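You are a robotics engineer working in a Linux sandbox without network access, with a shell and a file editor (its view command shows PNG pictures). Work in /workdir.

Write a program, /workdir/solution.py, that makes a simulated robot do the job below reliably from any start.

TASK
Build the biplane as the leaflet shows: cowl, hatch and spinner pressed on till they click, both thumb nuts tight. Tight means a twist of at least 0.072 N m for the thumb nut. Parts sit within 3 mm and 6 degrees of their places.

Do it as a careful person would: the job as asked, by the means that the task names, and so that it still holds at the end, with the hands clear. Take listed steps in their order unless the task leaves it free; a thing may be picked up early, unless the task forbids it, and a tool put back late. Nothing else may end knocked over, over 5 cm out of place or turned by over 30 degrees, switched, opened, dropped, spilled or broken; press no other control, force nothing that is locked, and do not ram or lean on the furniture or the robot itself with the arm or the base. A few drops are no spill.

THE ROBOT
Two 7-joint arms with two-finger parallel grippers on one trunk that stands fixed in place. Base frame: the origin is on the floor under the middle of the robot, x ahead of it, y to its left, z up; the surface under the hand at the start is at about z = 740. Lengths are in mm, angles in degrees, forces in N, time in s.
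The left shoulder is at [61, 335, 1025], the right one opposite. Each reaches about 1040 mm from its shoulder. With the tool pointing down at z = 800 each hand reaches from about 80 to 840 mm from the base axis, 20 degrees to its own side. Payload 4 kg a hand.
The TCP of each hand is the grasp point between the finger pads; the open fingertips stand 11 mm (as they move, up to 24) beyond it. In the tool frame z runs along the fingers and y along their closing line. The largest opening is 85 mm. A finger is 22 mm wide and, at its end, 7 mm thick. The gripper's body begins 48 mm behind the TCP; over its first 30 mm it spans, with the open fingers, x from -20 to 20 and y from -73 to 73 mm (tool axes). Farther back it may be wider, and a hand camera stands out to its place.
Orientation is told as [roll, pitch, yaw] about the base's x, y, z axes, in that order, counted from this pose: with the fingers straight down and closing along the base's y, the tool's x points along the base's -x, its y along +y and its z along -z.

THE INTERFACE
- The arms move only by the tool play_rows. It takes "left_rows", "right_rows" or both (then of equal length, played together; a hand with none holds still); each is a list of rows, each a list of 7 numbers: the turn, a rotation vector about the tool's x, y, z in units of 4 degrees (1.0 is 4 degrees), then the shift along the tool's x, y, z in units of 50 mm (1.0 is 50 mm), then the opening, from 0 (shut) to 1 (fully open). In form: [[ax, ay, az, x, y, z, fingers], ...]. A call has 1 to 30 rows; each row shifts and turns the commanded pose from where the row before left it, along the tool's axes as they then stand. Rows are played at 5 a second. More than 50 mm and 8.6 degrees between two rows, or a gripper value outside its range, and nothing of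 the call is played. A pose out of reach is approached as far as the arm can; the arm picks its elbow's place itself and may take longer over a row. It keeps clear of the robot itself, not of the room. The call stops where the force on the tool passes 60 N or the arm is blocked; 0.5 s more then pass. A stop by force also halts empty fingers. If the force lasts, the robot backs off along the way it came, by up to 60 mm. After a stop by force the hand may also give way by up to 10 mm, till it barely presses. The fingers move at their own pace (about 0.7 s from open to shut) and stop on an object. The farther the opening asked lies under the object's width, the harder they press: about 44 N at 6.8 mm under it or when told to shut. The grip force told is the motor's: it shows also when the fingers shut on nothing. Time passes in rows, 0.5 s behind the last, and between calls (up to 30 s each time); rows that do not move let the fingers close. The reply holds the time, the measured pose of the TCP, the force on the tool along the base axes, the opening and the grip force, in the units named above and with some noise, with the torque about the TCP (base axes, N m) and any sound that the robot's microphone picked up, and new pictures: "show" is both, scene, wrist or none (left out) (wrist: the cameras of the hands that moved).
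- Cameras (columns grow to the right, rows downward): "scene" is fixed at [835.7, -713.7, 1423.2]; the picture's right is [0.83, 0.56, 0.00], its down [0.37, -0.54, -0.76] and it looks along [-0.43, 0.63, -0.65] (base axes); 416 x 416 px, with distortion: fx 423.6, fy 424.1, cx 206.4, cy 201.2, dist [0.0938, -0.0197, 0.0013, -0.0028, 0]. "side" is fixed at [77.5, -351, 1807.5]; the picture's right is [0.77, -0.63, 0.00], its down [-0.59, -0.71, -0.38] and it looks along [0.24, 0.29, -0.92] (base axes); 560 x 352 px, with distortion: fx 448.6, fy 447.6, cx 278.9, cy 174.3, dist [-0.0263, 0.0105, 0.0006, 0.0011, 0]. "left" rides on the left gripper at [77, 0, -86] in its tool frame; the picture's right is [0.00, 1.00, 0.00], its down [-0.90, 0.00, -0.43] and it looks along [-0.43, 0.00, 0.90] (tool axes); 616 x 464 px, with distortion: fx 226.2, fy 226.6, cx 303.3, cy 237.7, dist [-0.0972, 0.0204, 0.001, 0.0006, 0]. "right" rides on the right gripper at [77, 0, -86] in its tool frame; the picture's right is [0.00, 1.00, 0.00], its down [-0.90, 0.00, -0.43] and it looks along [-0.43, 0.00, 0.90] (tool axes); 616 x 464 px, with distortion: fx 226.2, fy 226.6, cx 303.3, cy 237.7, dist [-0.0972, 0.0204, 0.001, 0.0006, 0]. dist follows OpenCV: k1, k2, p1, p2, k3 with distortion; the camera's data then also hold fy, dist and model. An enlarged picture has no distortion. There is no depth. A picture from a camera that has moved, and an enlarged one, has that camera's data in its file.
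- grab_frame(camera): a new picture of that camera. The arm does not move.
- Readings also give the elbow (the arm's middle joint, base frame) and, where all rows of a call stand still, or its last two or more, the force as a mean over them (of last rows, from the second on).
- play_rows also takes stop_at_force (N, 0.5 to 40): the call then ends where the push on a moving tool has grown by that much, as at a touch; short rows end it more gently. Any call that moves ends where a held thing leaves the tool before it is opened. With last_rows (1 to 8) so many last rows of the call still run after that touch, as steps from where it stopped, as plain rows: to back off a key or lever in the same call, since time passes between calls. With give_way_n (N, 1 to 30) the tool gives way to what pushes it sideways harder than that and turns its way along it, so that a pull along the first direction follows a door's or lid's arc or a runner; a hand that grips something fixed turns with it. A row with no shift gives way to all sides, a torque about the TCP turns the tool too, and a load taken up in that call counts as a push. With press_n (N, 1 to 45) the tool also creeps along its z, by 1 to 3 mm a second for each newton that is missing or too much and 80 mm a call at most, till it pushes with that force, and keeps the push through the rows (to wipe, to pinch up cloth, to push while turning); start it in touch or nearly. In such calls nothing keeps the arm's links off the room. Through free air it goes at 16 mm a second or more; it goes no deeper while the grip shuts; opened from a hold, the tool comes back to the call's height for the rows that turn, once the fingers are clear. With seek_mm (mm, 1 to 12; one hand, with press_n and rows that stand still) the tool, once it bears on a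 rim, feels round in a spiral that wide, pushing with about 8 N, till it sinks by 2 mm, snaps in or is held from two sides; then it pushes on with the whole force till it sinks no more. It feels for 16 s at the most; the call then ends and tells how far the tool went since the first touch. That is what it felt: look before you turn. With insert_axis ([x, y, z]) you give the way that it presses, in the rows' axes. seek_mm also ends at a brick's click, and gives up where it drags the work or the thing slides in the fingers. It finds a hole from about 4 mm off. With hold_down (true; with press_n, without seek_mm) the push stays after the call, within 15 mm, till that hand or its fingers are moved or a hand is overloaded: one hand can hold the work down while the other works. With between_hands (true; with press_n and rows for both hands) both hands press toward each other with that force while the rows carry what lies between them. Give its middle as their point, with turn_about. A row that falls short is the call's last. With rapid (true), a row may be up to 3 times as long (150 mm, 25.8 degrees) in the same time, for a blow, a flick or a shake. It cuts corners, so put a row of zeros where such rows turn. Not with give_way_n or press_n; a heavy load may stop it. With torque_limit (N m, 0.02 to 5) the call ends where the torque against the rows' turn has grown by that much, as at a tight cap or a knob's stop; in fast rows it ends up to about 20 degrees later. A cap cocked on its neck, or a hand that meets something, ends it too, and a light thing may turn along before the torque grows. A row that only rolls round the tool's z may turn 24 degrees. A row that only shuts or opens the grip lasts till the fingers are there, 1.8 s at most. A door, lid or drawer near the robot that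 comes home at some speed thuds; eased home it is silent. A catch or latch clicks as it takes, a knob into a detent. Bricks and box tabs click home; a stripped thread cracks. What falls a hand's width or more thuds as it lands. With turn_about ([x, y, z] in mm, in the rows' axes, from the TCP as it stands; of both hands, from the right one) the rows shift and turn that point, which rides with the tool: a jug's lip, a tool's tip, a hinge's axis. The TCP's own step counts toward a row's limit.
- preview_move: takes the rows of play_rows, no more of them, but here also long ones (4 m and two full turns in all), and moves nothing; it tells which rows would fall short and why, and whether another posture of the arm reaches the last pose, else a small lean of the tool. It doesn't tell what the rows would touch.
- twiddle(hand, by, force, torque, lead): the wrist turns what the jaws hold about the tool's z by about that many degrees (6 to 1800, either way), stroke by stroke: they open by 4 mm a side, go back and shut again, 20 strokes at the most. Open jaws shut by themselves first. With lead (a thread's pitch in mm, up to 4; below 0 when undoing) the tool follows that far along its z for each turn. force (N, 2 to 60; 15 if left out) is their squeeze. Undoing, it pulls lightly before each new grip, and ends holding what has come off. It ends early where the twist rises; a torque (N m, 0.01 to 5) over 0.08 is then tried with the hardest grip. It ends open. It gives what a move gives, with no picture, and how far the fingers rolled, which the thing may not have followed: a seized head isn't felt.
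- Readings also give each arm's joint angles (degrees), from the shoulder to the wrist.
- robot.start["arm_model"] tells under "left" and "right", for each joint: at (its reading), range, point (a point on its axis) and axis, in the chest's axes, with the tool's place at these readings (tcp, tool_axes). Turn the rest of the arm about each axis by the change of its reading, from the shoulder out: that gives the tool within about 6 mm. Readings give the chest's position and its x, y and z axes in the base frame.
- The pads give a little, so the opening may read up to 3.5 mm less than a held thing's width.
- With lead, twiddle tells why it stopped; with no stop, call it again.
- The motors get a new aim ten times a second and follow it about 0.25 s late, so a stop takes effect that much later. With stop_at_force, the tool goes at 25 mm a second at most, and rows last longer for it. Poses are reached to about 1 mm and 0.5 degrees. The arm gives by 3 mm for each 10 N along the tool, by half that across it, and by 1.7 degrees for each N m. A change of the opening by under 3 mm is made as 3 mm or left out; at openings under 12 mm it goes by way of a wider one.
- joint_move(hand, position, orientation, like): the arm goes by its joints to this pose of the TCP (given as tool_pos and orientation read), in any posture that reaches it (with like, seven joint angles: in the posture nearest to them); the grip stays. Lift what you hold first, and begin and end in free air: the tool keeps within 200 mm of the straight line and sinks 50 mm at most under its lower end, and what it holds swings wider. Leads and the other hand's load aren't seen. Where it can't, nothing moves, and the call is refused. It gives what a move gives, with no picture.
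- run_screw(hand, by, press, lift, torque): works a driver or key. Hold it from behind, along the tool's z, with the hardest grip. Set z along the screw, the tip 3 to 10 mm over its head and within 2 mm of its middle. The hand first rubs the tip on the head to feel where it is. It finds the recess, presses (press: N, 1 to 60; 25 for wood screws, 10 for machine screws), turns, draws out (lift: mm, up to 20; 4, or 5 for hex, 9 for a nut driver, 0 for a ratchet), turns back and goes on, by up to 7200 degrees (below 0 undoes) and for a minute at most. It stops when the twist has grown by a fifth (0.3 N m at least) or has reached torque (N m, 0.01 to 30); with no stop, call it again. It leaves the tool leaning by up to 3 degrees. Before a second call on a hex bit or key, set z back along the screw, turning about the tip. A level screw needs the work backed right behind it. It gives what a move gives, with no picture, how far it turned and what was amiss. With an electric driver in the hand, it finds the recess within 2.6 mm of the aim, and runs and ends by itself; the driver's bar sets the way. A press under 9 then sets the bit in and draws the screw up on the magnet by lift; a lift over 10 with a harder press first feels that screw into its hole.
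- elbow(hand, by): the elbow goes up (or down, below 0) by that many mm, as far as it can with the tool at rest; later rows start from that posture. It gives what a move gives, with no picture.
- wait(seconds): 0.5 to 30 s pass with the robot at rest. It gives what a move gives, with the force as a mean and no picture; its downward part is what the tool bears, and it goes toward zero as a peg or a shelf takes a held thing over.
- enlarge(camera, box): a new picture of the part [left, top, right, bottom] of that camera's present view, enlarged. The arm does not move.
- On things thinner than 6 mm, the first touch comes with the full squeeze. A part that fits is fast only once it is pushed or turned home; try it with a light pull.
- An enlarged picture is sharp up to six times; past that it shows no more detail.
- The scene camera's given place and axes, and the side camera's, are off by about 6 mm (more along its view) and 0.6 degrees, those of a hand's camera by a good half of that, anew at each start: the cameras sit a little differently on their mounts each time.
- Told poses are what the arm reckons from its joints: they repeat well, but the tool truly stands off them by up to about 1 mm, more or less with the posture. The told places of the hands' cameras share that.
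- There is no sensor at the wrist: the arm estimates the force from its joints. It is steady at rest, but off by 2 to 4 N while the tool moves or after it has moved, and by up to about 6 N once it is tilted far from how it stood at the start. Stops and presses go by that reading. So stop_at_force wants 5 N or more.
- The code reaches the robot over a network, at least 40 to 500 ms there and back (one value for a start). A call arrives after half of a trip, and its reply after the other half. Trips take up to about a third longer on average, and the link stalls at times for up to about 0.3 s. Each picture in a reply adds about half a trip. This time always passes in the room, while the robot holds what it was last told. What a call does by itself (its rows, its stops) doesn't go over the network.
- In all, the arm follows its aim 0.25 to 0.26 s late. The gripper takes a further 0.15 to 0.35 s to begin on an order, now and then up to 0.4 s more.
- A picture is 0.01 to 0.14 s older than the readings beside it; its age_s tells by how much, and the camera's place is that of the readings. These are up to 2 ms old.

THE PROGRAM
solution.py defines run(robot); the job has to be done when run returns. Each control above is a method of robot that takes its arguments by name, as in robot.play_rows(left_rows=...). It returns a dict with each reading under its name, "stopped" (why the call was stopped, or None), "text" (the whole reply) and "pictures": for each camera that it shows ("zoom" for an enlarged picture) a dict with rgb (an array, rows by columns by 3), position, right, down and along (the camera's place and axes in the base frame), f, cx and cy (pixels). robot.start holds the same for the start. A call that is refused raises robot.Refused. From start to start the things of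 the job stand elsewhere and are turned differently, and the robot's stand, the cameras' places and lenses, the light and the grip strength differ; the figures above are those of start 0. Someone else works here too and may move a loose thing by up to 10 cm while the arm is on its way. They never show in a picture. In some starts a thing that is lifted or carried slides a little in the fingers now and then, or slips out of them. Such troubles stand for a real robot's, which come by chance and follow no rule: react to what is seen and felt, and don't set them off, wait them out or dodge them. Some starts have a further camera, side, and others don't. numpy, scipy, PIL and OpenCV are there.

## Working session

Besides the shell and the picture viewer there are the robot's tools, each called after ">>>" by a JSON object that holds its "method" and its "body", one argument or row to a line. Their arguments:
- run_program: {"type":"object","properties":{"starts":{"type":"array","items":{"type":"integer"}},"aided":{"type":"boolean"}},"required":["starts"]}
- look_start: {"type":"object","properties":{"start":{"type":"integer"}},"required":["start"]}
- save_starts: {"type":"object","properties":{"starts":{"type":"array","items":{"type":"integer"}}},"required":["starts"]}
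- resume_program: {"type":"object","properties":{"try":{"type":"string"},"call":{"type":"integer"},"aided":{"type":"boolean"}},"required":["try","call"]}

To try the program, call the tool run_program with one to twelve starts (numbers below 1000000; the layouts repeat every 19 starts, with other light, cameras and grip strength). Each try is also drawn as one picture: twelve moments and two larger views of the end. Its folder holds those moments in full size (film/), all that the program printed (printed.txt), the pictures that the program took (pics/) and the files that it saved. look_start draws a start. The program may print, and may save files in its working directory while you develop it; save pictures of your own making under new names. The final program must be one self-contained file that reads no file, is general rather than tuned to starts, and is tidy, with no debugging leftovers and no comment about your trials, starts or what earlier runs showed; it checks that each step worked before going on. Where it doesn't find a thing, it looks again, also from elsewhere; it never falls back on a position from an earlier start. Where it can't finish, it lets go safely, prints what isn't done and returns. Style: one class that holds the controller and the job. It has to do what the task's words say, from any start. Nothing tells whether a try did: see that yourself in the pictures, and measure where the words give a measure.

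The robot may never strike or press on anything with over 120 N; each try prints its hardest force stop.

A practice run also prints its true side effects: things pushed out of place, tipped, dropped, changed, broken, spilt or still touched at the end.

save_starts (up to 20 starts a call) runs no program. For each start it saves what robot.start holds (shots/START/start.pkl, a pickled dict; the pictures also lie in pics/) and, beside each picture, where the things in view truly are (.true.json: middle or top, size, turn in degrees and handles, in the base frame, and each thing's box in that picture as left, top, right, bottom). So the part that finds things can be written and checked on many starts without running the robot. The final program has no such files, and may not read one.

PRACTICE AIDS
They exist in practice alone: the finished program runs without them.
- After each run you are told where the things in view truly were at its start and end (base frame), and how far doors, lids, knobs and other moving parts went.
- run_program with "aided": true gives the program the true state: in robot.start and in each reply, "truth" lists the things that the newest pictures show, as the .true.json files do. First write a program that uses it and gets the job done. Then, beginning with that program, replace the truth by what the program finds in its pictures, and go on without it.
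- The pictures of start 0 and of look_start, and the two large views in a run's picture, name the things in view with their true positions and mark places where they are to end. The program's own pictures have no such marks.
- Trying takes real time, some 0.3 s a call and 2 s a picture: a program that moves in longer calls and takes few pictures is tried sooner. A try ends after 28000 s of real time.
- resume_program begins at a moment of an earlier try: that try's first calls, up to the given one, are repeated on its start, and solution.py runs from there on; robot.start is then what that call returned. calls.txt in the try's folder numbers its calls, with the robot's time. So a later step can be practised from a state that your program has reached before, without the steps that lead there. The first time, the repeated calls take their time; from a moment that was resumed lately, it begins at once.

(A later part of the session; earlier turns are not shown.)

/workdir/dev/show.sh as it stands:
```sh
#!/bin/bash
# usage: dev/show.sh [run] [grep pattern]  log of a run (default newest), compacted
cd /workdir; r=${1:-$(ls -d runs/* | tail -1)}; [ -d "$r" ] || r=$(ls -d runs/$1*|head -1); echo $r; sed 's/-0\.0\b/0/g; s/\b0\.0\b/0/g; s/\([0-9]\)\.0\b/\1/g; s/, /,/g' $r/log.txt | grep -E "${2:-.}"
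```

```bash
cd /workdir; sed -n 1,300p src/e_handle.py
```

```text
    # ---------------------------------------------------------------------------- taking a part

    def corners(self, name, pose):
        return apply(pose, PARTS[name].shape.corners)

    def room(self, name, tool, width, margin):
        """By how much the fingers can open round a part of this width; 0 if the hand does not fit."""
        things = self.scene(name) + [(GROUND, self.board)]

        def fits(opening):
            return clearance(apply(tool, hand_points(min(round(opening), FULL_OPENING))), things, 3) >= margin

        return next((gap for gap in (16, 10, 6) if fits(width + gap)), 0) if fits(width) else 0

    def plans(self, name, lying, seat=None, beside=None):
        """The ways to take a part as it lies and to bring it to its seat, best first, one from each side.
        Either may be None: that end is then in the air, where there may be another hand's grip beside it."""
        part, grips = PARTS[name], grips_of(name)
        tools, costs = np.array([grip.tool for grip in grips]), np.array([grip.cost for grip in grips])
        facing = (part.holds[0].pose @ DOWN)[:3, 0]     # the side on which the hand's camera had best be
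        if is_nut(name) and lying is not None:          # so that the other camera sees it between the fingers
            facing = (0, HANDS[self.nearer_hands(lying[:3, 3])[0]], 0)
        options = []
        for pose, target in product(*([None] if each is None else [each @ turn for turn in part.alike]
                                      for each in (lying, seat))):
            cost = costs.copy()
            for end, most in ((pose, 62), (target, 1 if is_nut(name) else 31 if part.click else 62)):
                if end is not None:
                    lean = angle_between((end @ tools)[:, :3, 2], DOWNWARD)
                    cost += np.where(lean < most, 0.4 * lean, np.inf)
            if target is not None:
                cost += 10 * (1 - (target @ tools)[:, :3, 0] @ seat[:3, :3] @ facing)
            if beside is not None:
                cost += 0.5 * angle_between(tools[:, :3, 2], beside.tool[:3, 2])
            options += [(cost[i], grips[i], pose, target) for i in np.flatnonzero(cost < np.inf)]
        options.sort(key=lambda option: option[0])
        rooms, offered = {}, []

        def room(end, grip, margin):
            if end is None:
                return 16
            key = ((end @ grip.tool).round(1) + 0).tobytes(), margin
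            if key not in rooms:
                rooms[key] = self.room(name, end @ grip.tool, grip.width, margin)
            return rooms[key]

        for margin, least in ((2.0, 10), (0.9, 6)):
            for _, grip, pose, target in options:
                turns = np.concatenate([(end @ grip.tool)[:3, :3] for end in (pose, target) if end is not None])
                if any(np.abs(turns - each).max() < 0.1 for each in offered):
                    continue
                gap = room(target, grip, 0.9) and room(pose, grip, margin)
                if gap >= least and (beside is None or hands_apart(grip, beside)):
                    offered.append(turns)
                    yield Plan(grip, pose, target, gap)

    def behind(self, tool, width):
        """The nearest pose behind this one from which the hand can go straight up."""
        poses = [tool @ frame(z=-back) for back in (45, 75, 110)]
        points = hand_points(min(round(width) + 6, FULL_OPENING)) + (0, 0, 4)
        return next((pose for pose in poses if not hidden(apply(pose, points), (0, 0, 1e6), self.scene()).any()),
                    poses[0])

    def choose(self, name, plans, hands=None):
        """The first plan that an arm can follow, with that hand and its route; None if there is none."""
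        hands = hands or self.nearer_hands(self.poses[name][:3, 3], name)
        for hand in filter(self.wound_up, hands):
            self.park(hand)
        while batch := list(islice(plans, 8)):
            for hand, plan in product(hands, batch):
                self.park(self.other(hand))
                grasp = plan.pose @ plan.grip.tool
                later = None if plan.target is None else self.deepest(name, plan.target @ plan.grip.tool)
                legs = self.route(hand, self.behind(grasp, plan.grip.width + plan.gap), [grasp], later)
                if legs:
                    return hand, plan, legs
        return None

    def approach(self, hand, plan, legs):
        self.opening[hand] = min(plan.grip.width + plan.gap, FULL_OPENING)
        legs = legs + [(plan.pose @ plan.grip.tool @ frame(z=-45), None)]
        self.require(self.follow(hand, legs), "the arm did not get to the part")
        self.rest(hand)

    def close_on(self, hand, name, pose, grip):
        """Goes in from just behind a part and grips it."""
        grasp = pose @ grip.tool
        self.move(hand, grasp @ frame(z=-35))
        if not self.move(hand, grasp, 4, stop_at_force=8):
            for each in [each for each in self.poses if each not in self.mounted and PARTS[each].stand is None]:
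                self.lose(each)
            raise RuntimeError(f"the fingers met something on their way to the {name}")
        self.set_fingers(hand, 0)
        self.require(max(1.5, grip.width - 4) < self.width(hand) < grip.width + min(4, 1 + grip.width / 8),
                     f"the fingers missed the {name}")
        x, _, z = (inv(self.tool(hand)) @ grasp)[:3, 3]
        self.held[hand] = Load(name, frame(x, 0, z) @ inv(grip.tool), self.width(hand))

    def grasp(self, hand, name, plan, legs):
        """Grips a part by a plan, after a last look at it from close by."""
        self.approach(hand, plan, legs)
        view, middle = self.look(hand, self.corners(name, plan.pose)), frame(*middle_at(name, plan.pose))
        fit = self.fit([view], name, plan.pose, (2.5, 2.5, 0.3, 0.2, 0.2, 3), middle)
        if fit.score < 0.75:
            leaning = self.fit([view], name, plan.pose, (2.5, 2.5, 0.8, 4, 4, 4), middle)
            fit = leaning if leaning.score > fit.score + 0.12 else fit
        self.lose(name)
        self.require(fit.score >= GOOD_FIT, f"the {name} is not where it was")
        self.close_on(hand, name, fit.pose, plan.grip)
        del self.lost[name]

    def way_out(self, hand):
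        """The shift that takes a gripped part off its peg or seat, or from under what hangs over it."""
        name, held, width = self.held[hand]
        part, pose = PARTS[name], self.aim[hand] @ held
        places = [self.plane @ part.seat] + ([self.board @ part.stand] if part.way == AFT else [])
        if any(norm((pose - place)[:3, 3]) < part.depth + 3 for place in places):
            return self.way_in(name) * -max(18, part.depth + 4)
        points = np.r_[apply(pose, surface_points(part.shape)), apply(self.aim[hand], hand_points(round(width)))]
        others = np.concatenate([apply(place, surface_points(body)) for body, place in self.scene()])

        def covered(shift):
            return any(hidden(others, (0, 0, -1e6), [(part.shape, shifted(pose, shift + play))]).any()
                       for play in ring((0, 0, 0), 2, count=6))

        def free(shift):
            return min(clearance(points + shift * (share, share, 1), self.scene(), 10) for share in (0.3, 0.6, 1))

        for distance in (15, 30, 45, 70) if covered(np.zeros(3)) else ():
            shifts = [shift for shift in ring((0, 0, 3), distance, count=12) if not covered(shift) and free(shift) > 0]
            if shifts:
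                return max(shifts, key=free)
        return np.zeros(3)

    def pick(self, hand, name, plan, legs):
        self.grasp(hand, name, plan, legs)
        start, shift = self.aim[hand], self.way_out(hand)
        for goal in (raised(start, shift[2]), shifted(start, shift), raised(shifted(start, shift), 24)):
            if not np.allclose(goal, self.aim[hand]):
                self.move(hand, goal, 3.5)

    # ------------------------------------------------------------------ bettering how a part lies

    def finished_plane(self):
        """The (shape, pose) of the parts as they will sit on the plane."""
        return [(part.shape, self.plane @ part.seat) for part in PARTS.values()]

    def free_spots(self, hand):
        """Three places on the mat, handy for this hand, with much room round them now and later."""
        things, home = self.scene() + self.finished_plane(), (430, HANDS[hand] * 150, self.board[2, 3])
        spots = [apply(self.board, (x, y, 0)) for x in range(-100, 161, 20) for y in range(-340, 341, 20)]
        spots.sort(key=lambda spot: 0.1 * norm(spot - home)
                   - clearance([spot + (0, 0, z) for z in (5, 30, 116)], things, 80))
        chosen = []
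        for spot in spots:
            if len(chosen) < 3 and all(norm(spot - each) > 70 for each in chosen):
                chosen.append(spot)
        return chosen

    def resting_places(self, hand):
        """The poses in which a hand's load can be laid down, best first.  A wing goes back on its rests."""
        name, held, width = self.held[hand]
        part, places = PARTS[name], []
        if name.endswith(("wing", "tailplane")) and angle_between(inv(held)[2, :3], DOWNWARD) < 50:
            places.append((-1, self.board @ part.stand))
        for (rank, spot), (cost, pose) in product(enumerate(self.free_spots(hand)), ways_down(name, held, width)):
            places += [(cost + 8 * rank + abs(spin) / 30, frame(*spot, heading(self.aim[hand] @ DOWN) + spin) @ pose)
                       for spin in range(-150, 181, 30)]
        for cost, place in sorted(places, key=lambda entry: entry[0]):
            if self.room(name, place @ inv(held), width, 0) and (
                    cost < 0 or clearance(apply(place, surface_points(part.shape)), self.scene()) > 8):
                yield place

    def lay_down(self, hand):
        """Lowers what the hand holds onto a free place, or else where it is, and lets go."""
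        name, held, _ = self.held[hand]
        self.park(self.other(hand))
        for place in islice(self.resting_places(hand), 80):
            goal = place @ inv(held)
            legs = self.route(hand, raised(goal, 25), [goal])
            if legs:
                self.require(self.follow(hand, legs), "the arm did not get to a free place")
                break
        else:
            goal = raised(self.aim[hand], self.board[2, 3] - self.aim[hand][2, 3])
        self.rest(hand)
        self.push(hand, raised(goal, -4))
        self.release(hand)
        self.lose(name)
        self.withdraw(hand)

    def shift(self, name):
        """Lays a part down in a better posture or on a better place; False if no hand can get at it."""
        def cost(plan):
            down = min(cost for cost, _ in ways_down(name, inv(plan.grip.tool), plan.grip.width))
            lean = angle_between((plan.pose @ plan.grip.tool)[:3, 2], DOWNWARD)
            return down + plan.grip.cost / 2 + lean / 8 - plan.gap

        choice = self.choose(name, iter(sorted(self.plans(name, self.poses[name]), key=cost)))
        if choice:
            hand, plan, legs = choice
            self.pick(hand, name, plan, legs)
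            self.lay_down(hand)
        return choice is not None

    def sweeps(self, name):
        """The ways to push a part into the open with the shut fingers, best first: the tool's pose behind
        it, and the push."""
        points, middle = apply(self.poses[name], surface_points(PARTS[name].shape)), middle_at(name, self.poses[name])
        things, fingers = self.scene(name) + [(GROUND, self.board)], hand_points(0)
        level, top, touching, sweeps = self.ground(middle), points[:, 2].max(), clearance(points, things, 0), []
        for yaw in range(0, 360, 20):
            way = frame(yaw=yaw)[:3, 0]
            if min(clearance(points + way * far, things) for far in range(8, 41, 8)) < touching - 0.5:
                continue
            merit = clearance(points + way * 40, self.scene(name), 40) - max(beyond_mat(
                apply(inv(self.board), middle + way * 40)), -30)
            for turn, lean in product(range(0, 360, 90), (0, 30, -30, 55)):
                tool = frame(yaw=yaw + turn, pitch=lean) @ DOWN
                cloud = apply(tool, fingers)
                tips = cloud[cloud[:, 2] < cloud[:, 2].min() + 3]
                for height in np.arange(level + 1, max(top - 2, level + 1.1), 4):
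                    place = np.r_[middle[:2] - tips.mean(axis=0)[:2], height - tips[:, 2].min()]
                    low = (cloud + place)[cloud[:, 2] + place[2] < top + 2]
                    place -= way * ((low @ way).max() - (points @ way).min() + 3)
                    if all(clearance(cloud + place + way * far, things, 3) > 1.5 for far in range(0, 46, 9)):
                        sweeps.append((merit - abs(lean) / 3 - (height - level), shifted(tool, place), way * 45))
                        break
        return [sweep[1:] for sweep in sorted(sweeps, key=lambda sweep: -sweep[0])]

    def nudge(self, name):
        """Pushes a part that no grip fits round into the open; False if that cannot be done either."""
        for hand, (start, push) in product(self.nearer_hands(self.poses[name][:3, 3]), self.sweeps(name)[:40]):
            self.park(self.other(hand))
            self.opening[hand] = 0.0
            if self.travel(hand, start @ frame(z=-35), [start, shifted(start, push)]):
                self.poses[name] = shifted(self.poses[name], push)
                self.lose(name)
                if self.move(hand, start, 4, stop_at_force=8):
                    self.move(hand, shifted(start, push), 3, stop_at_force=8)
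                self.withdraw(hand)
                return True
        return False

    def meetings(self, giver, plan):
        """The poses in the air in which a hand can hold out its load for the other to take it by a plan."""
        name, held, _ = self.held[giver]
        first, last = inv(held), plan.grip.tool
        turn = np.eye(4)
        turn[:3, :3] = Rotation.align_vectors([(0, -HANDS[giver], 0), DOWNWARD], [
            (first - last)[:3, 2], (first + last)[:3, 2] - first[:3, 0] / 20], [100, 1])[0].as_matrix()
        for pitch, y in product((0, 40, -40, 90, -90), (-170, 170, 0)):
            place = frame(440, self.board[1, 3] + y, self.board[2, 3] + max(225, 120 + size_of(name) / 2), pitch=pitch)
            pose = place @ turn @ frame(*-middle_of(name))
            points = [apply(pose @ tool, hand_points(FULL_OPENING)) for tool in (first, last)]
            if clearance(np.concatenate([*points, apply(pose, surface_points(PARTS[name].shape))]), self.scene()) > 20:
                yield pose

    def hand_over(self, giver, plan):
        """Passes a part to the other hand, which takes it by a plan's grip."""
        taker, (name, held, width) = self.other(giver), self.held[giver]
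        for pose in self.meetings(giver, plan):
            grasp = pose @ plan.grip.tool
            legs = self.route(taker, grasp @ frame(z=-130), [grasp], plan.target @ plan.grip.tool)
            if legs and self.travel(giver, pose @ inv(held), [pose @ inv(held) @ frame(z=-130)]):
                break
        else:
            raise RuntimeError(f"the hands cannot meet to turn the {name} over")
        self.opening[taker] = plan.grip.width + 16
        self.require(self.follow(taker, legs + [(grasp @ frame(z=-55), None)]), "the hands did not meet")
        self.rest(taker)
        pose = self.tool(giver) @ held
        self.measure_load(giver, [self.look(hand, self.corners(name, pose)) for hand in (taker, giver)], True)
        held = self.held[giver].pose
        self.require(hands_apart(plan.grip, Grip(inv(held), width, 0), 0), f"the {name} lies askew in the fingers")
        self.close_on(taker, name, self.tool(giver) @ held, plan.grip)
        del self.held[giver]
        self.set_fingers(giver, width + 12)
        self.withdraw(giver)
        self.move(giver, self.aim[giver] @ frame(z=-85))
        self.park(giver)

    def turn_over(self, name):
        """Takes up a flat part that lies the wrong way up with one hand, and takes it over with the other.
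        Gives that hand and its plan; None if it cannot be done."""
        lying, targets = self.poses[name], list(islice(self.plans(name, None, self.plane @ PARTS[name].seat), 4))
        for taker, plan in product(self.nearer_hands(lying[:3, 3], name), targets):
            giver = self.other(taker)
            self.park(giver)
            if self.route(taker, self.deepest(name, plan.target @ plan.grip.tool)):
                choice = self.choose(name, self.plans(name, lying, beside=plan.grip), [giver])
                if choice:
                    self.pick(giver, name, *choice[1:])
                    self.hand_over(giver, plan)
                    return taker, plan
        return None

    # --------------------------------------------------------------------------- putting a part on
```

```bash
cd /workdir; sed -n 301,600p src/e_handle.py
```

```text
    def way_in(self, name):
        return self.plane[:3, :3] @ PARTS[name].way

    def deepest(self, name, goal):
        """Where the push that brings a part to goal aims."""
        return shifted(goal, self.way_in(name) * PARTS[name].beyond)

    def push(self, hand, goal):
        """Creeps to goal; False if it touched something on the way."""
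        distance = norm(goal[:3, 3] - self.aim[hand][:3, 3])
        return self.move(hand, goal, max(1.0, distance / 29), stop_at_force=TOUCH)

    def wiggle(self, hand, way, radius):
        """Feels for the way in: with a light push, it circles and turns to and fro."""
        start, across = self.aim[hand], null_space([way])
        depth = 2.5 if way[2] < -0.5 else 1.0      # sideways the arm is stiffer, and the plane less firm
        legs = []
        for step in range(1, 25):
            angle, size = step * np.pi / 4, max(np.sin(step * np.pi / 24), 0) ** 0.7
            shift = way * min(step, depth) + across @ (np.cos(angle), np.sin(angle)) * radius * size
            rocking = from_step(np.r_[0, 0, 0, way @ start[:3, :3] * np.sin(angle * 2 / 3) * size * 1.5])
            legs.append((shifted(start, shift) @ rocking, None))
        self.follow(hand, legs)

    def press(self, hand, goal, way, limit):
        """Presses on step by step until a click is heard; gives up at the limit, in N, or past the goal."""
        idle, step = self.force(hand), 2.0 if way[2] < -0.5 else 0.7
        for _ in range(30):
            if self.clicked or (idle - self.force(hand)) @ way > limit or (self.tool(hand) - goal)[:3, 3] @ way > 4:
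                break
            self.move(hand, shifted(self.aim[hand], way * step))
        self.fast = self.clicked

    def carrier(self, name):
        """The pose of the thing that takes a part, and the part's seat in that thing's frame."""
        part = PARTS[name]
        if part.onto in PARTS:
            return self.poses[part.onto], inv(PARTS[part.onto].seat) @ part.seat
        return self.plane, part.seat

    def move_plane(self, pose):
        """Takes note of where the fuselage was seen.  In its chocks it stands level, and if it has gone
        lengthwise by more than its play, the board has slid with it."""
        if self.in_chocks(pose):
            pose = frame(*pose[:2, 3], self.board[2, 3], heading(pose))
            along = (inv(self.board) @ pose)[0, 3]
            slide = self.board[:3, 0] * (along - np.clip(along, -1.5, 1.5))
            self.board = shifted(self.board, slide)
            for name in set(self.poses) - set(self.mounted):
                self.poses[name] = shifted(self.poses[name], slide)
        for name in self.mounted:
            self.poses[name] = pose @ inv(self.plane) @ self.poses[name]
        self.plane = pose

    def in_chocks(self, pose):
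        _, across, height, roll, _, yaw = to_step(inv(self.board) @ pose)
        return abs(across) < 6 and height < 2 and abs(roll) < 1.5 and abs(yaw) < 2

    def watch(self, hand, name, pose, seat=None):
        """Brings this free hand's camera to where it sees a part from the side, clear of the other hand,
        which may be about to take it from this pose to a seat; False if it cannot."""
        other = self.other(hand)
        body = hand_shape(round(self.width(other)), None)
        busy = [(body, self.tool(other)), (PARTS[name].shape, pose)]
        if seat is not None:
            busy.append((body, seat @ inv(pose) @ self.tool(other)))
        options = []
        for swing, tilt in product((0, 25, -25), (22, 8)):
            yaw = heading(self.plane) + HANDS[hand] * (swing - 90)
            tool = self.viewpoint(hand, middle_at(name, pose), 310, yaw, tilt, 38)
            view = self.planned_view(hand, tool)
            seen, _ = self.edge_points(view, PARTS[name].shape, pose, self.in_the_way(view, name), 1)
            if clearance(apply(tool, hand_points(FULL_OPENING)), busy + self.scene()) >= 20:
                options.append((len(seen) * (1 - abs(swing) / 200) * (1 + tilt / 60), tool))
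        self.opening[hand] = FULL_OPENING
        options.sort(key=lambda option: -option[0])
        return any(self.travel(hand, tool) for _, tool in options)

    def look_at_seat(self, hand, name, pose):
        """A picture of a part and of the edges that lie nearest to its seat, both lengthwise and across."""
        onto, (stood, offset) = PARTS[name].onto, self.carrier(name)
        view = self.planned_view(hand, self.tool(hand))
        points, directions = self.edge_points(view, shape_of(onto), stood, self.in_the_way(view, onto), 1)
        order = np.argsort(norm(points - middle_at(name, offset), axis=1))
        marks = [points[order[np.abs(directions[order, axis]) > 0.8][:80]] for axis in (0, 1)]
        return self.look(hand, np.r_[self.corners(name, pose), apply(stood, np.concatenate(marks))], 6)

    def sight(self, hand, name, pose, watched):
        """Pictures of a part at or near its seat, the more telling one first, and that seat, all as this hand's
        arm reckons places."""
        onto, (stood, offset) = PARTS[name].onto, self.carrier(name)
        views = [self.look_at_seat(each, name, pose) for each in (hand, self.other(hand))[:1 + watched]]

        def fit(view, guess, play):
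            spread = play, play, 0.4 if view.hand == hand else 0.8, 0.3, 0.3, play / 3
            return self.fit([view], onto, guess, spread, guess @ offset)

        for play in (1.5, 6):
            fits = [fit(view, stood, play) for view in views]
            seen = [each for each in fits if each.score >= GOOD_FIT + 0.05 and each.doubt < 1]
            if seen:
                break
        self.require(seen, f"the {onto} is not to be seen in its place")
        best = min(seen, key=lambda each: max(each.doubt, 0.6))
        fits = [each if each is best else fit(view, best.pose, 1.2) for view, each in zip(views, fits)]
        poses = [each.pose if each.score >= GOOD_FIT else best.pose for each in fits]
        stood = poses[0]
        views = [view._replace(camera=stood @ inv(each) @ view.camera) for view, each in zip(views, poses)]
        if onto in PARTS:
            self.move_plane(shifted(self.plane, ((stood - self.poses[onto]) @ offset)[:3, 3] * (1, 1, 0)))
            self.poses[onto] = stood
        else:
            self.move_plane(stood)
        seat = levelled(stood @ offset) if is_nut(name) else stood @ offset
        return views if best is fits[0] else views[::-1], seat

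    def measure_load(self, hand, views, unsure=False):
        """Finds how the part really lies in the fingers, where it may have slid or turned."""
        load, tool = self.held[hand], next(view.tool for view in views if view.hand == hand)
        pads = tool @ frame(z=fingertip(load.width) - 6)
        swivel = 0.05 if is_nut(load.name) else 1      # a nut's lean is not to be seen in the dark
        rocking = 5 if unsure or load.width > 40 else 0.6      # what is held by its thin edges can also rock
        skew = 4 if unsure else 0.8

        def fit(guess, spread):
            return self.fit(views, load.name, guess, np.repeat((1, swivel), 3) * spread, pads)

        best = first = fit(tool @ load.pose, (2, 0.4, 2, 0.4, 3, 0.4))
        for turn in (0, -14, 14, -30, 30) if first.score < 0.78 else ():
            rough = fit(pads @ frame(pitch=turn * swivel) @ inv(pads) @ tool @ load.pose, (5, 0.5, 5, rocking, 7, skew))
            fine = fit(rough.pose, (1, 0.3, 1, rocking / 4, 1.5, skew / 3))
            if fine.score > first.score + 0.05 and fine.support > best.support:
                best = fine
        if views[0].hand != hand:       # its place is then wanted as the other camera has it
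            other = self.fit(views[:1], load.name, best.pose, (1, 1, 1, 0.05, 0.05, 0.05), pads)
            best = best._replace(pose=other.pose) if other.score >= GOOD_FIT + 0.05 else best
        change = to_step(inv(pads) @ best.pose @ inv(tool @ load.pose) @ pads)
        slid = norm(change[:3]) > 3 or norm(change[3:]) > 4
        self.held[hand] = load._replace(pose=inv(tool) @ best.pose)
        self.require(best.score >= GOOD_FIT + (0.12 if slid else -0.05), f"the {load.name} is unclear in the fingers")

    def carrier_gave_way(self, hand, name):
        """Whether a part has tipped the plane instead of going into its slot."""
        onto, (stood, offset) = PARTS[name].onto, self.carrier(name)
        views = [self.look_at_seat(hand, name, stood @ offset)]
        fit = self.fit(views, onto, stood, (0.6, 1.5, 0.5, 2.5, 0.3, 0.5), self.plane)
        return fit.score < GOOD_FIT or ((stood - fit.pose) @ offset)[2, 3] > 2.5

    def drive_home(self, hand, goal):
        """Pushes the part in, feeling its way where it sticks, and gives how far it stays short of goal."""
        name = self.held[hand].name
        part, way, left = PARTS[name], self.way_in(name), np.inf
        self.rest(hand)
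        self.clicked = False
        for _ in range(6):
            self.push(hand, self.deepest(name, goal))
            before, left = left, (goal - self.tool(hand))[:3, 3] @ way
            if left < part.short or left > before - 1 or part.way[1] and not has_entered(name, left):
                break
            self.wiggle(hand, way, 1.6 if left > part.depth - 3 else 1.3 if part.click else 0.6)
        if part.click and (left < part.short or self.clicked):
            self.press(hand, goal, way, part.click)
            left = min(left, (goal - self.tool(hand))[:3, 3] @ way)
        self.move(hand, shifted(goal, -way * left), 5)
        return left

    def lower_upper_wing(self, hand, goal):
        """Like drive_home.  As the lower wings droop, the struts lean outward; so once on its studs the wing
        goes down at one end after the other, each time drawn to that side."""
        left = self.drive_home(hand, raised(goal, 11)) + 11
        if has_entered("upper wing", left):
            seat = goal @ self.held[hand].pose
            for y, z, roll in ((2, 7, 0), (2, 4.3, -1.4), (-2, 4.3, -1.4), (-2, 1.5, 0), (0, 1, 0)):
                self.move(hand, seat @ frame(0, y, z, roll=roll) @ inv(seat) @ goal, 0.6)
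        return left

    def feed(self, hand, goal):
        """Puts the part in from just before its seat; False if it did not enter.  What has entered is not
        pulled out again, as the plane might come along."""
        name = self.held[hand].name
        part = PARTS[name]
        for distance in (5, 2):
            self.rest(hand)
            self.move(hand, shifted(goal, -self.way_in(name) * (part.depth + distance)), 2)
        left = (self.lower_upper_wing if name == "upper wing" else self.drive_home)(hand, goal)
        entered = left < part.short or has_entered(name, left)
        return self.fast or entered and not (part.beyond < 0 and self.carrier_gave_way(hand, name))

    def insert(self, hand, plan):
        """Lines the part up by both cameras and puts it in; if it does not go, anew and a little aside."""
        name = self.held[hand].name
        part, way = PARTS[name], self.way_in(name)
        turn, goal = inv(self.plane @ part.seat) @ plan.target, plan.target @ inv(self.held[hand].pose)
        lookout = shifted(goal, self.plane[:3, :3] @ part.aside - way * (part.depth + 12))
        if not self.travel(hand, lookout, [self.deepest(name, goal)]):
            self.park(hand, True)
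            self.require(self.travel(hand, lookout), "the arm did not get to the plane")
        watched = self.watch(self.other(hand), name, lookout @ self.held[hand].pose, plan.target)
        across = self.plane[:3, [axis for axis in (2, 0, 1) if not part.way[axis]]]
        for size, aside in product((1.1, 2.2), ((0, 0), (1, 0), (-1, 0), (0, 1), (0, -1))):
            self.rest(hand)
            views, seat = self.sight(hand, name, self.tool(hand) @ self.held[hand].pose, watched)
            self.measure_load(hand, views)
            goal = shifted(seat @ turn @ inv(self.held[hand].pose), across @ aside * size)
            self.require(self.room(name, goal, self.held[hand].width, -1 - size * any(aside)),
                         f"the {name} lies askew in the fingers")
            hover = shifted(goal, -way * (part.depth + 8))
            above = raised(hover, max(0, lookout[2, 3] - hover[2, 3]))
            self.require(self.follow(hand, [(above, None), (hover, None)]), "the arm did not get to the seat")
            if self.feed(hand, goal):
                return watched
            self.move(hand, hover, 3)
            self.follow(hand, [(above, None), (lookout, None)])
        raise RuntimeError(f"the {name} does not go home")

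    def release(self, hand):
        load = self.held.pop(hand)
        self.poses[load.name] = self.tool(hand) @ load.pose
        self.set_fingers(hand, load.width + np.clip(self.room(load.name, self.tool(hand), load.width, 0.5), 6, 10))

    def withdraw(self, hand):
        self.move(hand, self.behind(self.aim[hand], self.width(hand)), 8)

    def hold_plane(self, hand):
        """Grips the upper wing across its chord, near its tip, with the hand leaning away from the plane."""
        side, chord = HANDS[hand], PARTS["upper wing"].holds[0].width
        self.opening[hand] = chord + 18
        for lean in (45, 52, 38):
            tool = self.poses["upper wing"] @ frame(5, side * 136, 2, -90 * side, -lean) @ DOWN
            tool = tool @ frame(z=9 - fingertip(chord))
            if self.room("upper wing", tool, chord, 2) and self.travel(hand, tool @ frame(z=-45), [tool]):
                self.require(self.move(hand, tool, 4, stop_at_force=8), "the fingers met the upper wing")
                self.set_fingers(hand, 0)
                self.require(abs(self.width(hand) - chord) < 4, "the fingers missed the upper wing")
                return
        raise RuntimeError(f"the {hand} hand cannot get at the upper wing")

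    def straighten(self, hand):
        """Takes the strut on this side by its edges, pushes the lower wing home with it and leans it inward, so
        that its tab passes under its slot in the upper wing."""
        name = hand + " strut"
        plans = (plan for plan in self.plans(name, self.plane @ PARTS[name].seat) if plan.grip.width > 10)
        choice = self.choose(name, plans, [hand])
        self.require(choice, f"no hand can get at the {name}")
        _, plan, legs = choice
        self.approach(hand, plan, legs)
        self.close_on(hand, name, plan.pose, plan.grip)
        inward = self.way_in(hand + " wing")
        self.push(hand, shifted(self.aim[hand], inward * 7))
        foot = frame(*(self.tool(hand) @ self.held[hand].pose)[:3, 3] - inward, heading(self.plane))
        start = shifted(self.tool(hand), -inward)
        for lean in (0, 3.8, 1.5):
            self.move(hand, foot @ frame(roll=HANDS[hand] * lean) @ inv(foot) @ start, 0.3)
        self.release(hand)
        self.withdraw(hand)

    def screw_down(self, hand):
        """Runs a nut down its stud, till the wrist has felt the full twist twice in a row.  The other hand
        keeps the plane from turning along."""
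        helper, start = self.other(hand), self.aim[hand]
        load = self.held[hand]
        self.hold_plane(helper)
        del self.held[hand]
        self.poses[load.name] = start @ load.pose
        stood, offset = self.carrier(load.name)
        thread = np.clip((self.poses[load.name] - stood @ offset)[2, 3] + 0.5, 0, THREAD)
        turned, stops = 0.0, 0
        for _ in range(14):
            self.note(self.robot.twiddle(hand=hand, by=90 if stops else 450, force=15, torque=TIGHT, lead=PITCH))
            self.aim[hand], self.opening[hand] = self.tool(hand), load.width + 9
            turned += float(self.reading.get("fingers rolled") or 0)
            sunk = min(turned / 360 * PITCH, thread)
            self.poses[load.name] = raised(start @ load.pose, -sunk)
            stopped = self.reading["stopped"] or ""
            stops = stops + 1 if "torque" in stopped else 0
            if stops == 2 or "nothing" in stopped:
                break
            spin = heading(self.tool(hand) @ DOWN) - heading(start @ DOWN)
            self.move(hand, start @ frame(z=sunk, yaw=-spin), 2)
        self.fast = stops == 2
        self.set_fingers(helper, self.width(helper) + 18)
        self.withdraw(helper)
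        self.require(self.fast, f"the {load.name} does not get tight")
```

```bash
cd /workdir; cat dev/debug.py; cat dev/drop.py; cat dev/all.py; for d in runs/0[123]*_start*; do [ -f $d/printed.txt ] && grep -H "slipped out" $d/printed.txt | cut -c1-140; done | sed 's/runs.//; s/.printed.txt//' | head -60
```

```text
import pickle, time, os, traceback
def light(things): return [(next((k for k in PARTS if PARTS[k].shape is s),None) or round(2*s.bodies[0][:,1].min()),p) for s,p in things]
class Dbg(BiplaneBuilder):
    ntrouble=0; maxtrouble=10; nfit=0; save=True; quiet=False; tr=None
    def log(self,*a):
        with open('log.txt','a') as f: print(f"[{self.reading['time']:.0f}s c{self.robot.n}]",*[np.round(x,2).tolist() if isinstance(x,np.ndarray) else round(float(x),2) if isinstance(x,float) else x for x in a],file=f)
    def rel(self,pose):
        return to_step(inv(self.board)@pose).round(1)
    def play(self,hand,rows,goal,**o):
        if not o and not self.nopath and self.board is not None and len(rows)>2 and any(abs(v)>1e-6 for v in rows[0][:6]): self.check_path(hand,rows)
        ok=super().play(hand,rows,goal,**o)
        if not ok and not o: self.log('!! NOT ARRIVED',hand,to_step(inv(goal)@self.tool(hand)),self.reading['stopped'])
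        return ok
    def check_path(self,hand,rows):
        t=self.aim[hand]; o=self.other(hand); worst=(9,); pts=hand_points(round(max(self.opening[hand],self.width(hand))))
        busy=[(hand_shape(round(self.width(o)),None),self.tool(o))]
        for i,r in enumerate(rows):
            t=t@from_step(np.r_[np.array(r[3:6])*50,np.array(r[:3])*4])
            if t[2,3]<self.board[2,3]+230: worst=min(worst,(clearance(apply(t,pts),self.scene(),3),i,'hand'))
            worst=min(worst,(clearance(apply(t,pts[::5]),busy,15)-10,i,'other hand'))
            if hand in self.held and 2<i<len(rows)-3 and t[2,3]<self.board[2,3]+230: worst=min(worst,(clearance(apply(t@self.held[hand][1],surface_points(PARTS[self.held[hand][0]].shape)),self.scene(),3),i,'load'))
        if worst[0]<0.0: self.log('!! PATH',hand,*worst,'of',len(rows))
    def fit(self,views,what,guess,spread,pivot=None):
        r=super().fit(views,what,guess,spread,pivot); pv=guess if pivot is None else pivot
        if self.quiet: return r
        Dbg.nfit+=1
        self.log(f'fit{Dbg.nfit}',what,f'{r.score:.2f} doubt {r.doubt:.2f}','d',to_step(inv(pv)@r.pose@inv(guess)@pv).round(1))
        if self.save: self.draw(views,what,r.pose,f'f{Dbg.nfit:03d}_{what.replace(" ","")}',dict(guess=guess,spread=spread,pivot=pivot))
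        return r
    def overlay(self,v,what,pose):
        im=np.ascontiguousarray((255*(np.clip(v.rgb,0,255)/255)**.8).astype(np.uint8)[:,:,::-1])
        if pose is None: return im
        P,D=self.edge_points(v,shape_of(what),pose,self.in_the_way(v,what),7)
        if len(P):
            off,h=self.nearest_edges(self.edge_profiles(v,P,D,pose,pose,2)[0])
            for (a,b),o,m in zip(self.project(v,apply(pose,P)),off,h): cv2.circle(im,(int(a*16),int(b*16)),16,(255,255,0) if abs(o)<1.2 and m>7 else (255,0,255),-1,cv2.LINE_AA,4)
        return im
    def draw(self,views,what,pose,name,extra={}):
        for k,v in enumerate(views): cv2.imwrite(f'{name}_{k}.jpg',self.overlay(v,what,pose))
        pickle.dump(dict(views=[tuple(v._replace(rgb=cv2.imencode('.jpg',np.clip(v.rgb+.5,0,255).astype(np.uint8),[cv2.IMWRITE_JPEG_QUALITY,98,cv2.IMWRITE_JPEG_SAMPLING_FACTOR,cv2.IMWRITE_JPEG_SAMPLING_FACTOR_444])[1],hands=light(v.hands))) for v in views],what=what,pose=pose,state=self.state(),**extra),open(name+'.pkl','wb'))
    KEEP='aim opening told_mount mount_error board plane poses held mounted clicked lost fast'.split()
    def state(self):
        d={k:getattr(self,k) for k in self.KEEP if hasattr(self,k)}; d['held']={h:tuple(l) for h,l in self.held.items()}; return d
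    def checkpoint(self,tag):
        pickle.dump(dict(self.state(),arm_model=self.robot.start['arm_model']),open(f'state_{self.robot.n}.pkl','wb')); self.log('CHECKPOINT',tag,'call',self.robot.n,f'real {time.time()-self.t0:.0f} cpu {time.process_time():.0f}')
    t0=time.time()
    def calibrate(self,hand):
        r=super().calibrate(hand); self.log('mount',hand,r,to_step(self.mount_error[hand]),'board',to_step(self.board)); return r
    def candidates(self,view,name):
        r=super().candidates(view,name)
        if not self.quiet:
            Dbg.nfit+=1; self.log(f'cand{Dbg.nfit}',name,[apply(inv(self.board),s)[:2].round().tolist() for s in r])
            if view is not getattr(self,'lastview',None): self.draw([view],name,None,f'f{Dbg.nfit:03d}_search')
            self.lastview=view
        return r
    def recognise(self,views,name,spot):
        q=self.quiet; self.quiet=True; t=time.process_time()
        try: r=super().recognise(views,name,spot)
        finally: self.quiet=q
        if not q:
            Dbg.nfit+=1; self.log(f'rec{Dbg.nfit}',name,f'{r.score:.2f}',*([] if r.pose is None else [self.rel(r.pose),'awk',round(awkwardness(name,r.pose))]),f'{time.process_time()-t:.1f}s')
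            self.draw(views,name,r.pose,f'f{Dbg.nfit:03d}_R{name.replace(" ","")}',dict(spot=spot))
        return r
    def nudge(self,name):
        self.log('NUDGE',name); self.nopath=True; r=super().nudge(name); self.nopath=False; self.log('nudged',r); return r
    def straighten(self,name):
        self.log('STRAIGHTEN',name); return super().straighten(name)
    def grip_in_place(self,name):
        self.log('GRIP IN PLACE',name,np.array(self.misplacement(name,self.poses[name]))); return super().grip_in_place(name)
    def park(self,hand,unwind=False):
        if unwind or self.wound_up(hand): self.log('UNWIND',hand,unwind,self.reading[hand+'_joint angles'])
        return super().park(hand,unwind)
    def hand_over(self,giver,plan):
        self.log('HAND OVER',giver,to_step(plan.grip.tool@frame(z=fingertip(plan.grip.width))@inv(DOWN)).round()); super().hand_over(giver,plan); self.log('handed over')
    def way_out(self,hand):
        r=super().way_out(hand)
        if r.any(): self.log('way out',r.round())
        return r
    def lay_down(self,hand):
        n=self.held[hand].name; self.log('LAY DOWN',n); self.laying=True
        try: super().lay_down(hand)
        finally: self.laying=False
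    laying=False
    def choose(self,name,plans,*a):
        t=time.process_time(); r=super().choose(name,plans,*a)
        if r: self.log('PLAN',name,r[0],'grip',to_step(r[1].grip.tool@frame(z=fingertip(r[1].grip.width))@inv(DOWN)).round(),'gap',r[1].gap,'from',self.rel(r[1].pose),'lean',round(angle_between((r[1].pose@r[1].grip.tool)[:3,2],DOWNWARD)),'to',None if r[1].target is None else self.rel(r[1].target),f'{time.process_time()-t:.1f}s')
        else: self.log('NO PLAN',name,f'{time.process_time()-t:.1f}s')
        return r
    def push(self,hand,goal):
        f0=self.force(hand); r=super().push(hand,goal); self.log('push','free' if r else 'stopped','left',(goal[:3,3]-self.tool(hand)[:3,3]).round(1),'dF',(self.force(hand)-f0).round(),'w',self.width(hand)); return r
    def wiggle(self,hand,way,r):
        t=self.tool(hand); f=self.force(hand); self.nopath=True; super().wiggle(hand,way,r); self.nopath=False; self.log('wiggle',r,(self.tool(hand)-t)[:3,3].round(1),(self.force(hand)-f).round())
    nopath=False
    def watch(self,hand,*a):
        r=super().watch(hand,*a); self.log('watch',r,self.rel(self.aim[hand])[:3].round(),self.reading[hand+'_orientation']); return r
    def press(self,hand,goal,way,limit):
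        self.trace=[]; self.tr=(hand,goal,way,self.force(hand)); super().press(hand,goal,way,limit); self.log('press',self.clicked,' '.join(self.trace)); self.tr=None
    def move(self,*a,**k):
        r=super().move(*a,**k)
        if self.tr: h,g,w,f=self.tr; self.trace.append(f"{(self.tool(h)-g)[:3,3]@w:.1f}/{(f-self.force(h))@w:.0f}")
        return r
    def set_fingers(self,hand,w):
        super().set_fingers(hand,w); self.log('fingers',hand,float(w),'->',self.width(hand),self.reading[hand+'_gripper_force'])
    def feed(self,hand,goal):
        self.log('feed clearance',clearance(apply(goal,hand_points(round(self.held[hand].width))),self.scene(),9)); return super().feed(hand,goal)
    def find_plane(self):
        super().find_plane(); self.log('PLANE',self.rel(self.plane),self.in_chocks(self.plane))
    def release(self,hand,*a):
        n,p,_=self.held[hand]; self.log('RELEASE',n,*(('at',self.rel(self.tool(hand)@p),'awk',round(awkwardness(n,self.tool(hand)@p))) if self.laying else ('rel seat',to_step(inv(self.plane@PARTS[n].seat)@self.tool(hand)@p).round(1)))); return super().release(hand,*a)
    def attempt(self,name):
        try: return super().attempt(name)
        except Exception as e:
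            self.log('!! TROUBLE',name,repr(e)[:300]); self.tr=None
            if not isinstance(e,RuntimeError): self.log(traceback.format_exc())
            self.ntrouble+=1
            if self.ntrouble>self.maxtrouble: raise KeyError('too many troubles')
            raise
    def mount(self,name):
        self.checkpoint('before '+name); self.log('==== MOUNT',name); r=super().mount(name)
        if name in self.poses: self.log('==== DONE',name,r,'rel seat',to_step(inv(self.plane@PARTS[name].seat)@self.poses[name]).round(1))
        return r
class Counter:
    def __init__(s,r,n=0): s._r=r; s.n=n; s.start=dict(r.start); s.Refused=r.Refused; s.lasttext=''
    def __getattr__(s,k):
        f=getattr(s._r,k)
        def g(**a):
            s.n+=1; r=f(**a); s.lasttext=r['text']
            extra={a_:str(b)[:110].split('; the commanded')[0] for a_,b in r.items() if k!='enlarge' and not any(a_.startswith(p) for p in('stopped in','stops so','left_','right_','chest','time','text','pictures','truth','left joints','right joints','left hand would','right hand would')) and b}
            if 'as much as was asked' in extra.get('stopped',''): del extra['stopped']
            if extra and k!='preview_move':
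                with open('log.txt','a') as fh: print(f'   c{s.n} {k}',extra,*([r[a['hand']+x] for x in('_tool_pos','_orientation')] if k=='twiddle' else []),file=fh)
            return r
        return g
def make(robot,state=None):
    if not state:
        pickle.dump(robot.start['pictures'],open('wide.pkl','wb')); return Dbg(Counter(robot))
    st=pickle.load(open(state,'rb')); c=Counter(robot,int(state.split('_')[-1][:-4])); c.start['arm_model']=st.pop('arm_model')
    c.start['pictures']=pickle.load(open(os.path.dirname(state)+'/wide.pkl','rb')); pickle.dump(c.start['pictures'],open('wide.pkl','wb'))
    b=Dbg(c); st['held']={h:Load(*l) for h,l in st['held'].items()}; b.__dict__.update(st); return b
class Drop(Dbg):
    todrop={}; armed=None
    def insert(self,hand,plan):
        n=self.held[hand].name
        if n in self.todrop: self.armed=self.todrop.pop(n)
        try: return super().insert(hand,plan)
        finally: self.armed=None
    def play(self,hand,rows,goal,**o):
        if self.armed is not None and hand in self.held and len(rows)>5:
            k=min(int(self.armed*len(rows)),len(rows)-2,20); self.armed=None; w=min(1,(self.held[hand].width+12)/85)
            rows=[list(r) for r in rows[:k+3]]
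            for r in rows[k:]: r[6]=w
            self.note(self.robot.play_rows(**{hand+'_rows':rows+[[0]*6+[w]]*3}))
            self.log('DROPPED',self.held[hand].name,'row',k,'at',self.rel(self.tool(hand))[:3].round())
            self.note(self.robot.play_rows(**{hand+'_rows':[[0]*7]*5})); self.aim[hand]=self.tool(hand)
            name,held,_=self.held.pop(hand); self.lost[name]=middle_at(name,self.tool(hand)@held)
            raise RuntimeError(f'the {name} was dropped for a test')
        return super().play(hand,rows,goal,**o)
def run(robot):
    s=int(os.getcwd().split('start')[-1]); rng=np.random.default_rng(s)
    pickle.dump(robot.start['pictures'],open('wide.pkl','wb')); b=Drop(Counter(robot))
    b.todrop={n:rng.uniform(0.05,0.9) for n in PARTS if rng.random()<0.25}; b.maxtrouble=5
    try:
        b.prepare()
        for n in PARTS:
            if PARTS[n].onto in PARTS and PARTS[n].onto not in b.mounted: continue
            b.ntrouble=0
            try: ok=b.mount(n)
            except KeyError: ok=False
            if not ok: print('FAILED',n); b.log('FAILED',n); b.persist(b.recover)
        b.persist(b.clear_hands)
        print('left:',[n for n in PARTS if n not in b.mounted])
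    finally: b.checkpoint('end')
def run(robot):
    print(os.getcwd())
    b=make(robot)
    try: b.build()
    finally: b.checkpoint('end')
024_start0:upper wing: the upper wing slipped out of the fingers
029_start101:propeller: the propeller slipped out of the fingers
029_start101:left wing: the left wing slipped out of the fingers
031_start101:spinner: the spinner slipped out of the fingers
031_start101:spinner: the spinner slipped out of the fingers
031_start113:tailplane: the tailplane slipped out of the fingers
033_start134:battery: the battery slipped out of the fingers
033_start139:tailplane: the tailplane slipped out of the fingers
033_start142:right nut: the right nut slipped out of the fingers
033_start144:battery: the battery slipped out of the fingers
033_start144:fin: the fin slipped out of the fingers
033_start151:tailplane: the tailplane slipped out of the fingers
```

```bash
cd /workdir; cat dev/off.py; cat dev/part.sh; ls dev; nproc; free -g
```

```text
"""offline helpers: load a saved fit"""
import sys,pickle,glob,os
sys.path.insert(0,'/workdir')
src=''.join(open(f).read() for f in sorted(glob.glob('/workdir/src/*.py')))+open('/workdir/dev/debug.py').read()
exec(compile(src,'sol','exec'))
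class R: n=0
def load(f,state=None):
    d=pickle.load(open(f,'rb')); b=Dbg.__new__(Dbg); b.__dict__.update(state or d['state']); b.robot=R; b.reading={'time':0}; b.quiet=True
    b.held={h:Load(*l) for h,l in b.held.items()}
    d['views']=[View(*v)._replace(rgb=cv2.imdecode(v[1],1).astype(np.float32),hands=[(PARTS[s].shape if s in PARTS else hand_shape(s),p) for s,p in v[6]]) for v in d['views']]
    return b,d
def ortho(b,v,pose,x0,x1,y0,y1,res=0.1,grid=5):
    xs,ys=np.arange(x0,x1,res),np.arange(y0,y1,res)
    g=np.stack([*np.meshgrid(xs,ys),np.zeros((len(ys),len(xs)))],-1)
    px=b.project(v,apply(pose,g)).astype(np.float32)
    im=cv2.remap(v.rgb,px,None,cv2.INTER_CUBIC); im=np.ascontiguousarray((255*(np.clip(im,0,255)/255)**.75).astype(np.uint8)[:,:,::-1])
    if grid:
      for x in np.arange(np.ceil(x0/grid)*grid,x1,grid):
        cv2.putText(im,f'{x:g}',(int((x-x0)/res)-8,10),0,.35,(255,255,0),1)
        for y in np.arange(np.ceil(y0/grid)*grid,y1,grid): cv2.circle(im,(int(round((x-x0)/res)),int(round((y-y0)/res))),1,(255,255,0),-1)
      for y in np.arange(np.ceil(y0/grid)*grid,y1,grid): cv2.putText(im,f'{y:g}',(0,int((y-y0)/res)+4),0,.35,(255,255,0),1)
    return im
#!/bin/bash
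# usage: dev/part.sh RUN_startS "part" [exclude pattern]
cd /workdir; dev/show.sh runs/$1 | awk -v p="==== MOUNT $2" 'index($0,"==== MOUNT"){on=index($0,p)} on' | grep -vE "${3:-NOTHING}" | sed 's/^\[[0-9]*s /[/' | cut -c1-${W:-150}
all.py
ba.py
base.py
debug.py
drop.py
e1.py
e2.py
e3.py
e4.py
e5.py
e6.py
e7.py
e8.py
e9.py
ed.py
fus.py
mont.py
off.py
part.sh
parts.py
r1.py
r2.py
r3.py
r4.py
res.sh
shots.py
show.sh
t1.py
t2.py
t3.py
t4.py
t5.py
t6.py
t7.py
t8.py
tri.py
tune.py
2
               total        used        free      shared  buff/cache   available
Mem:               3           0           3           0           0           3
Swap:              0           0           0
```

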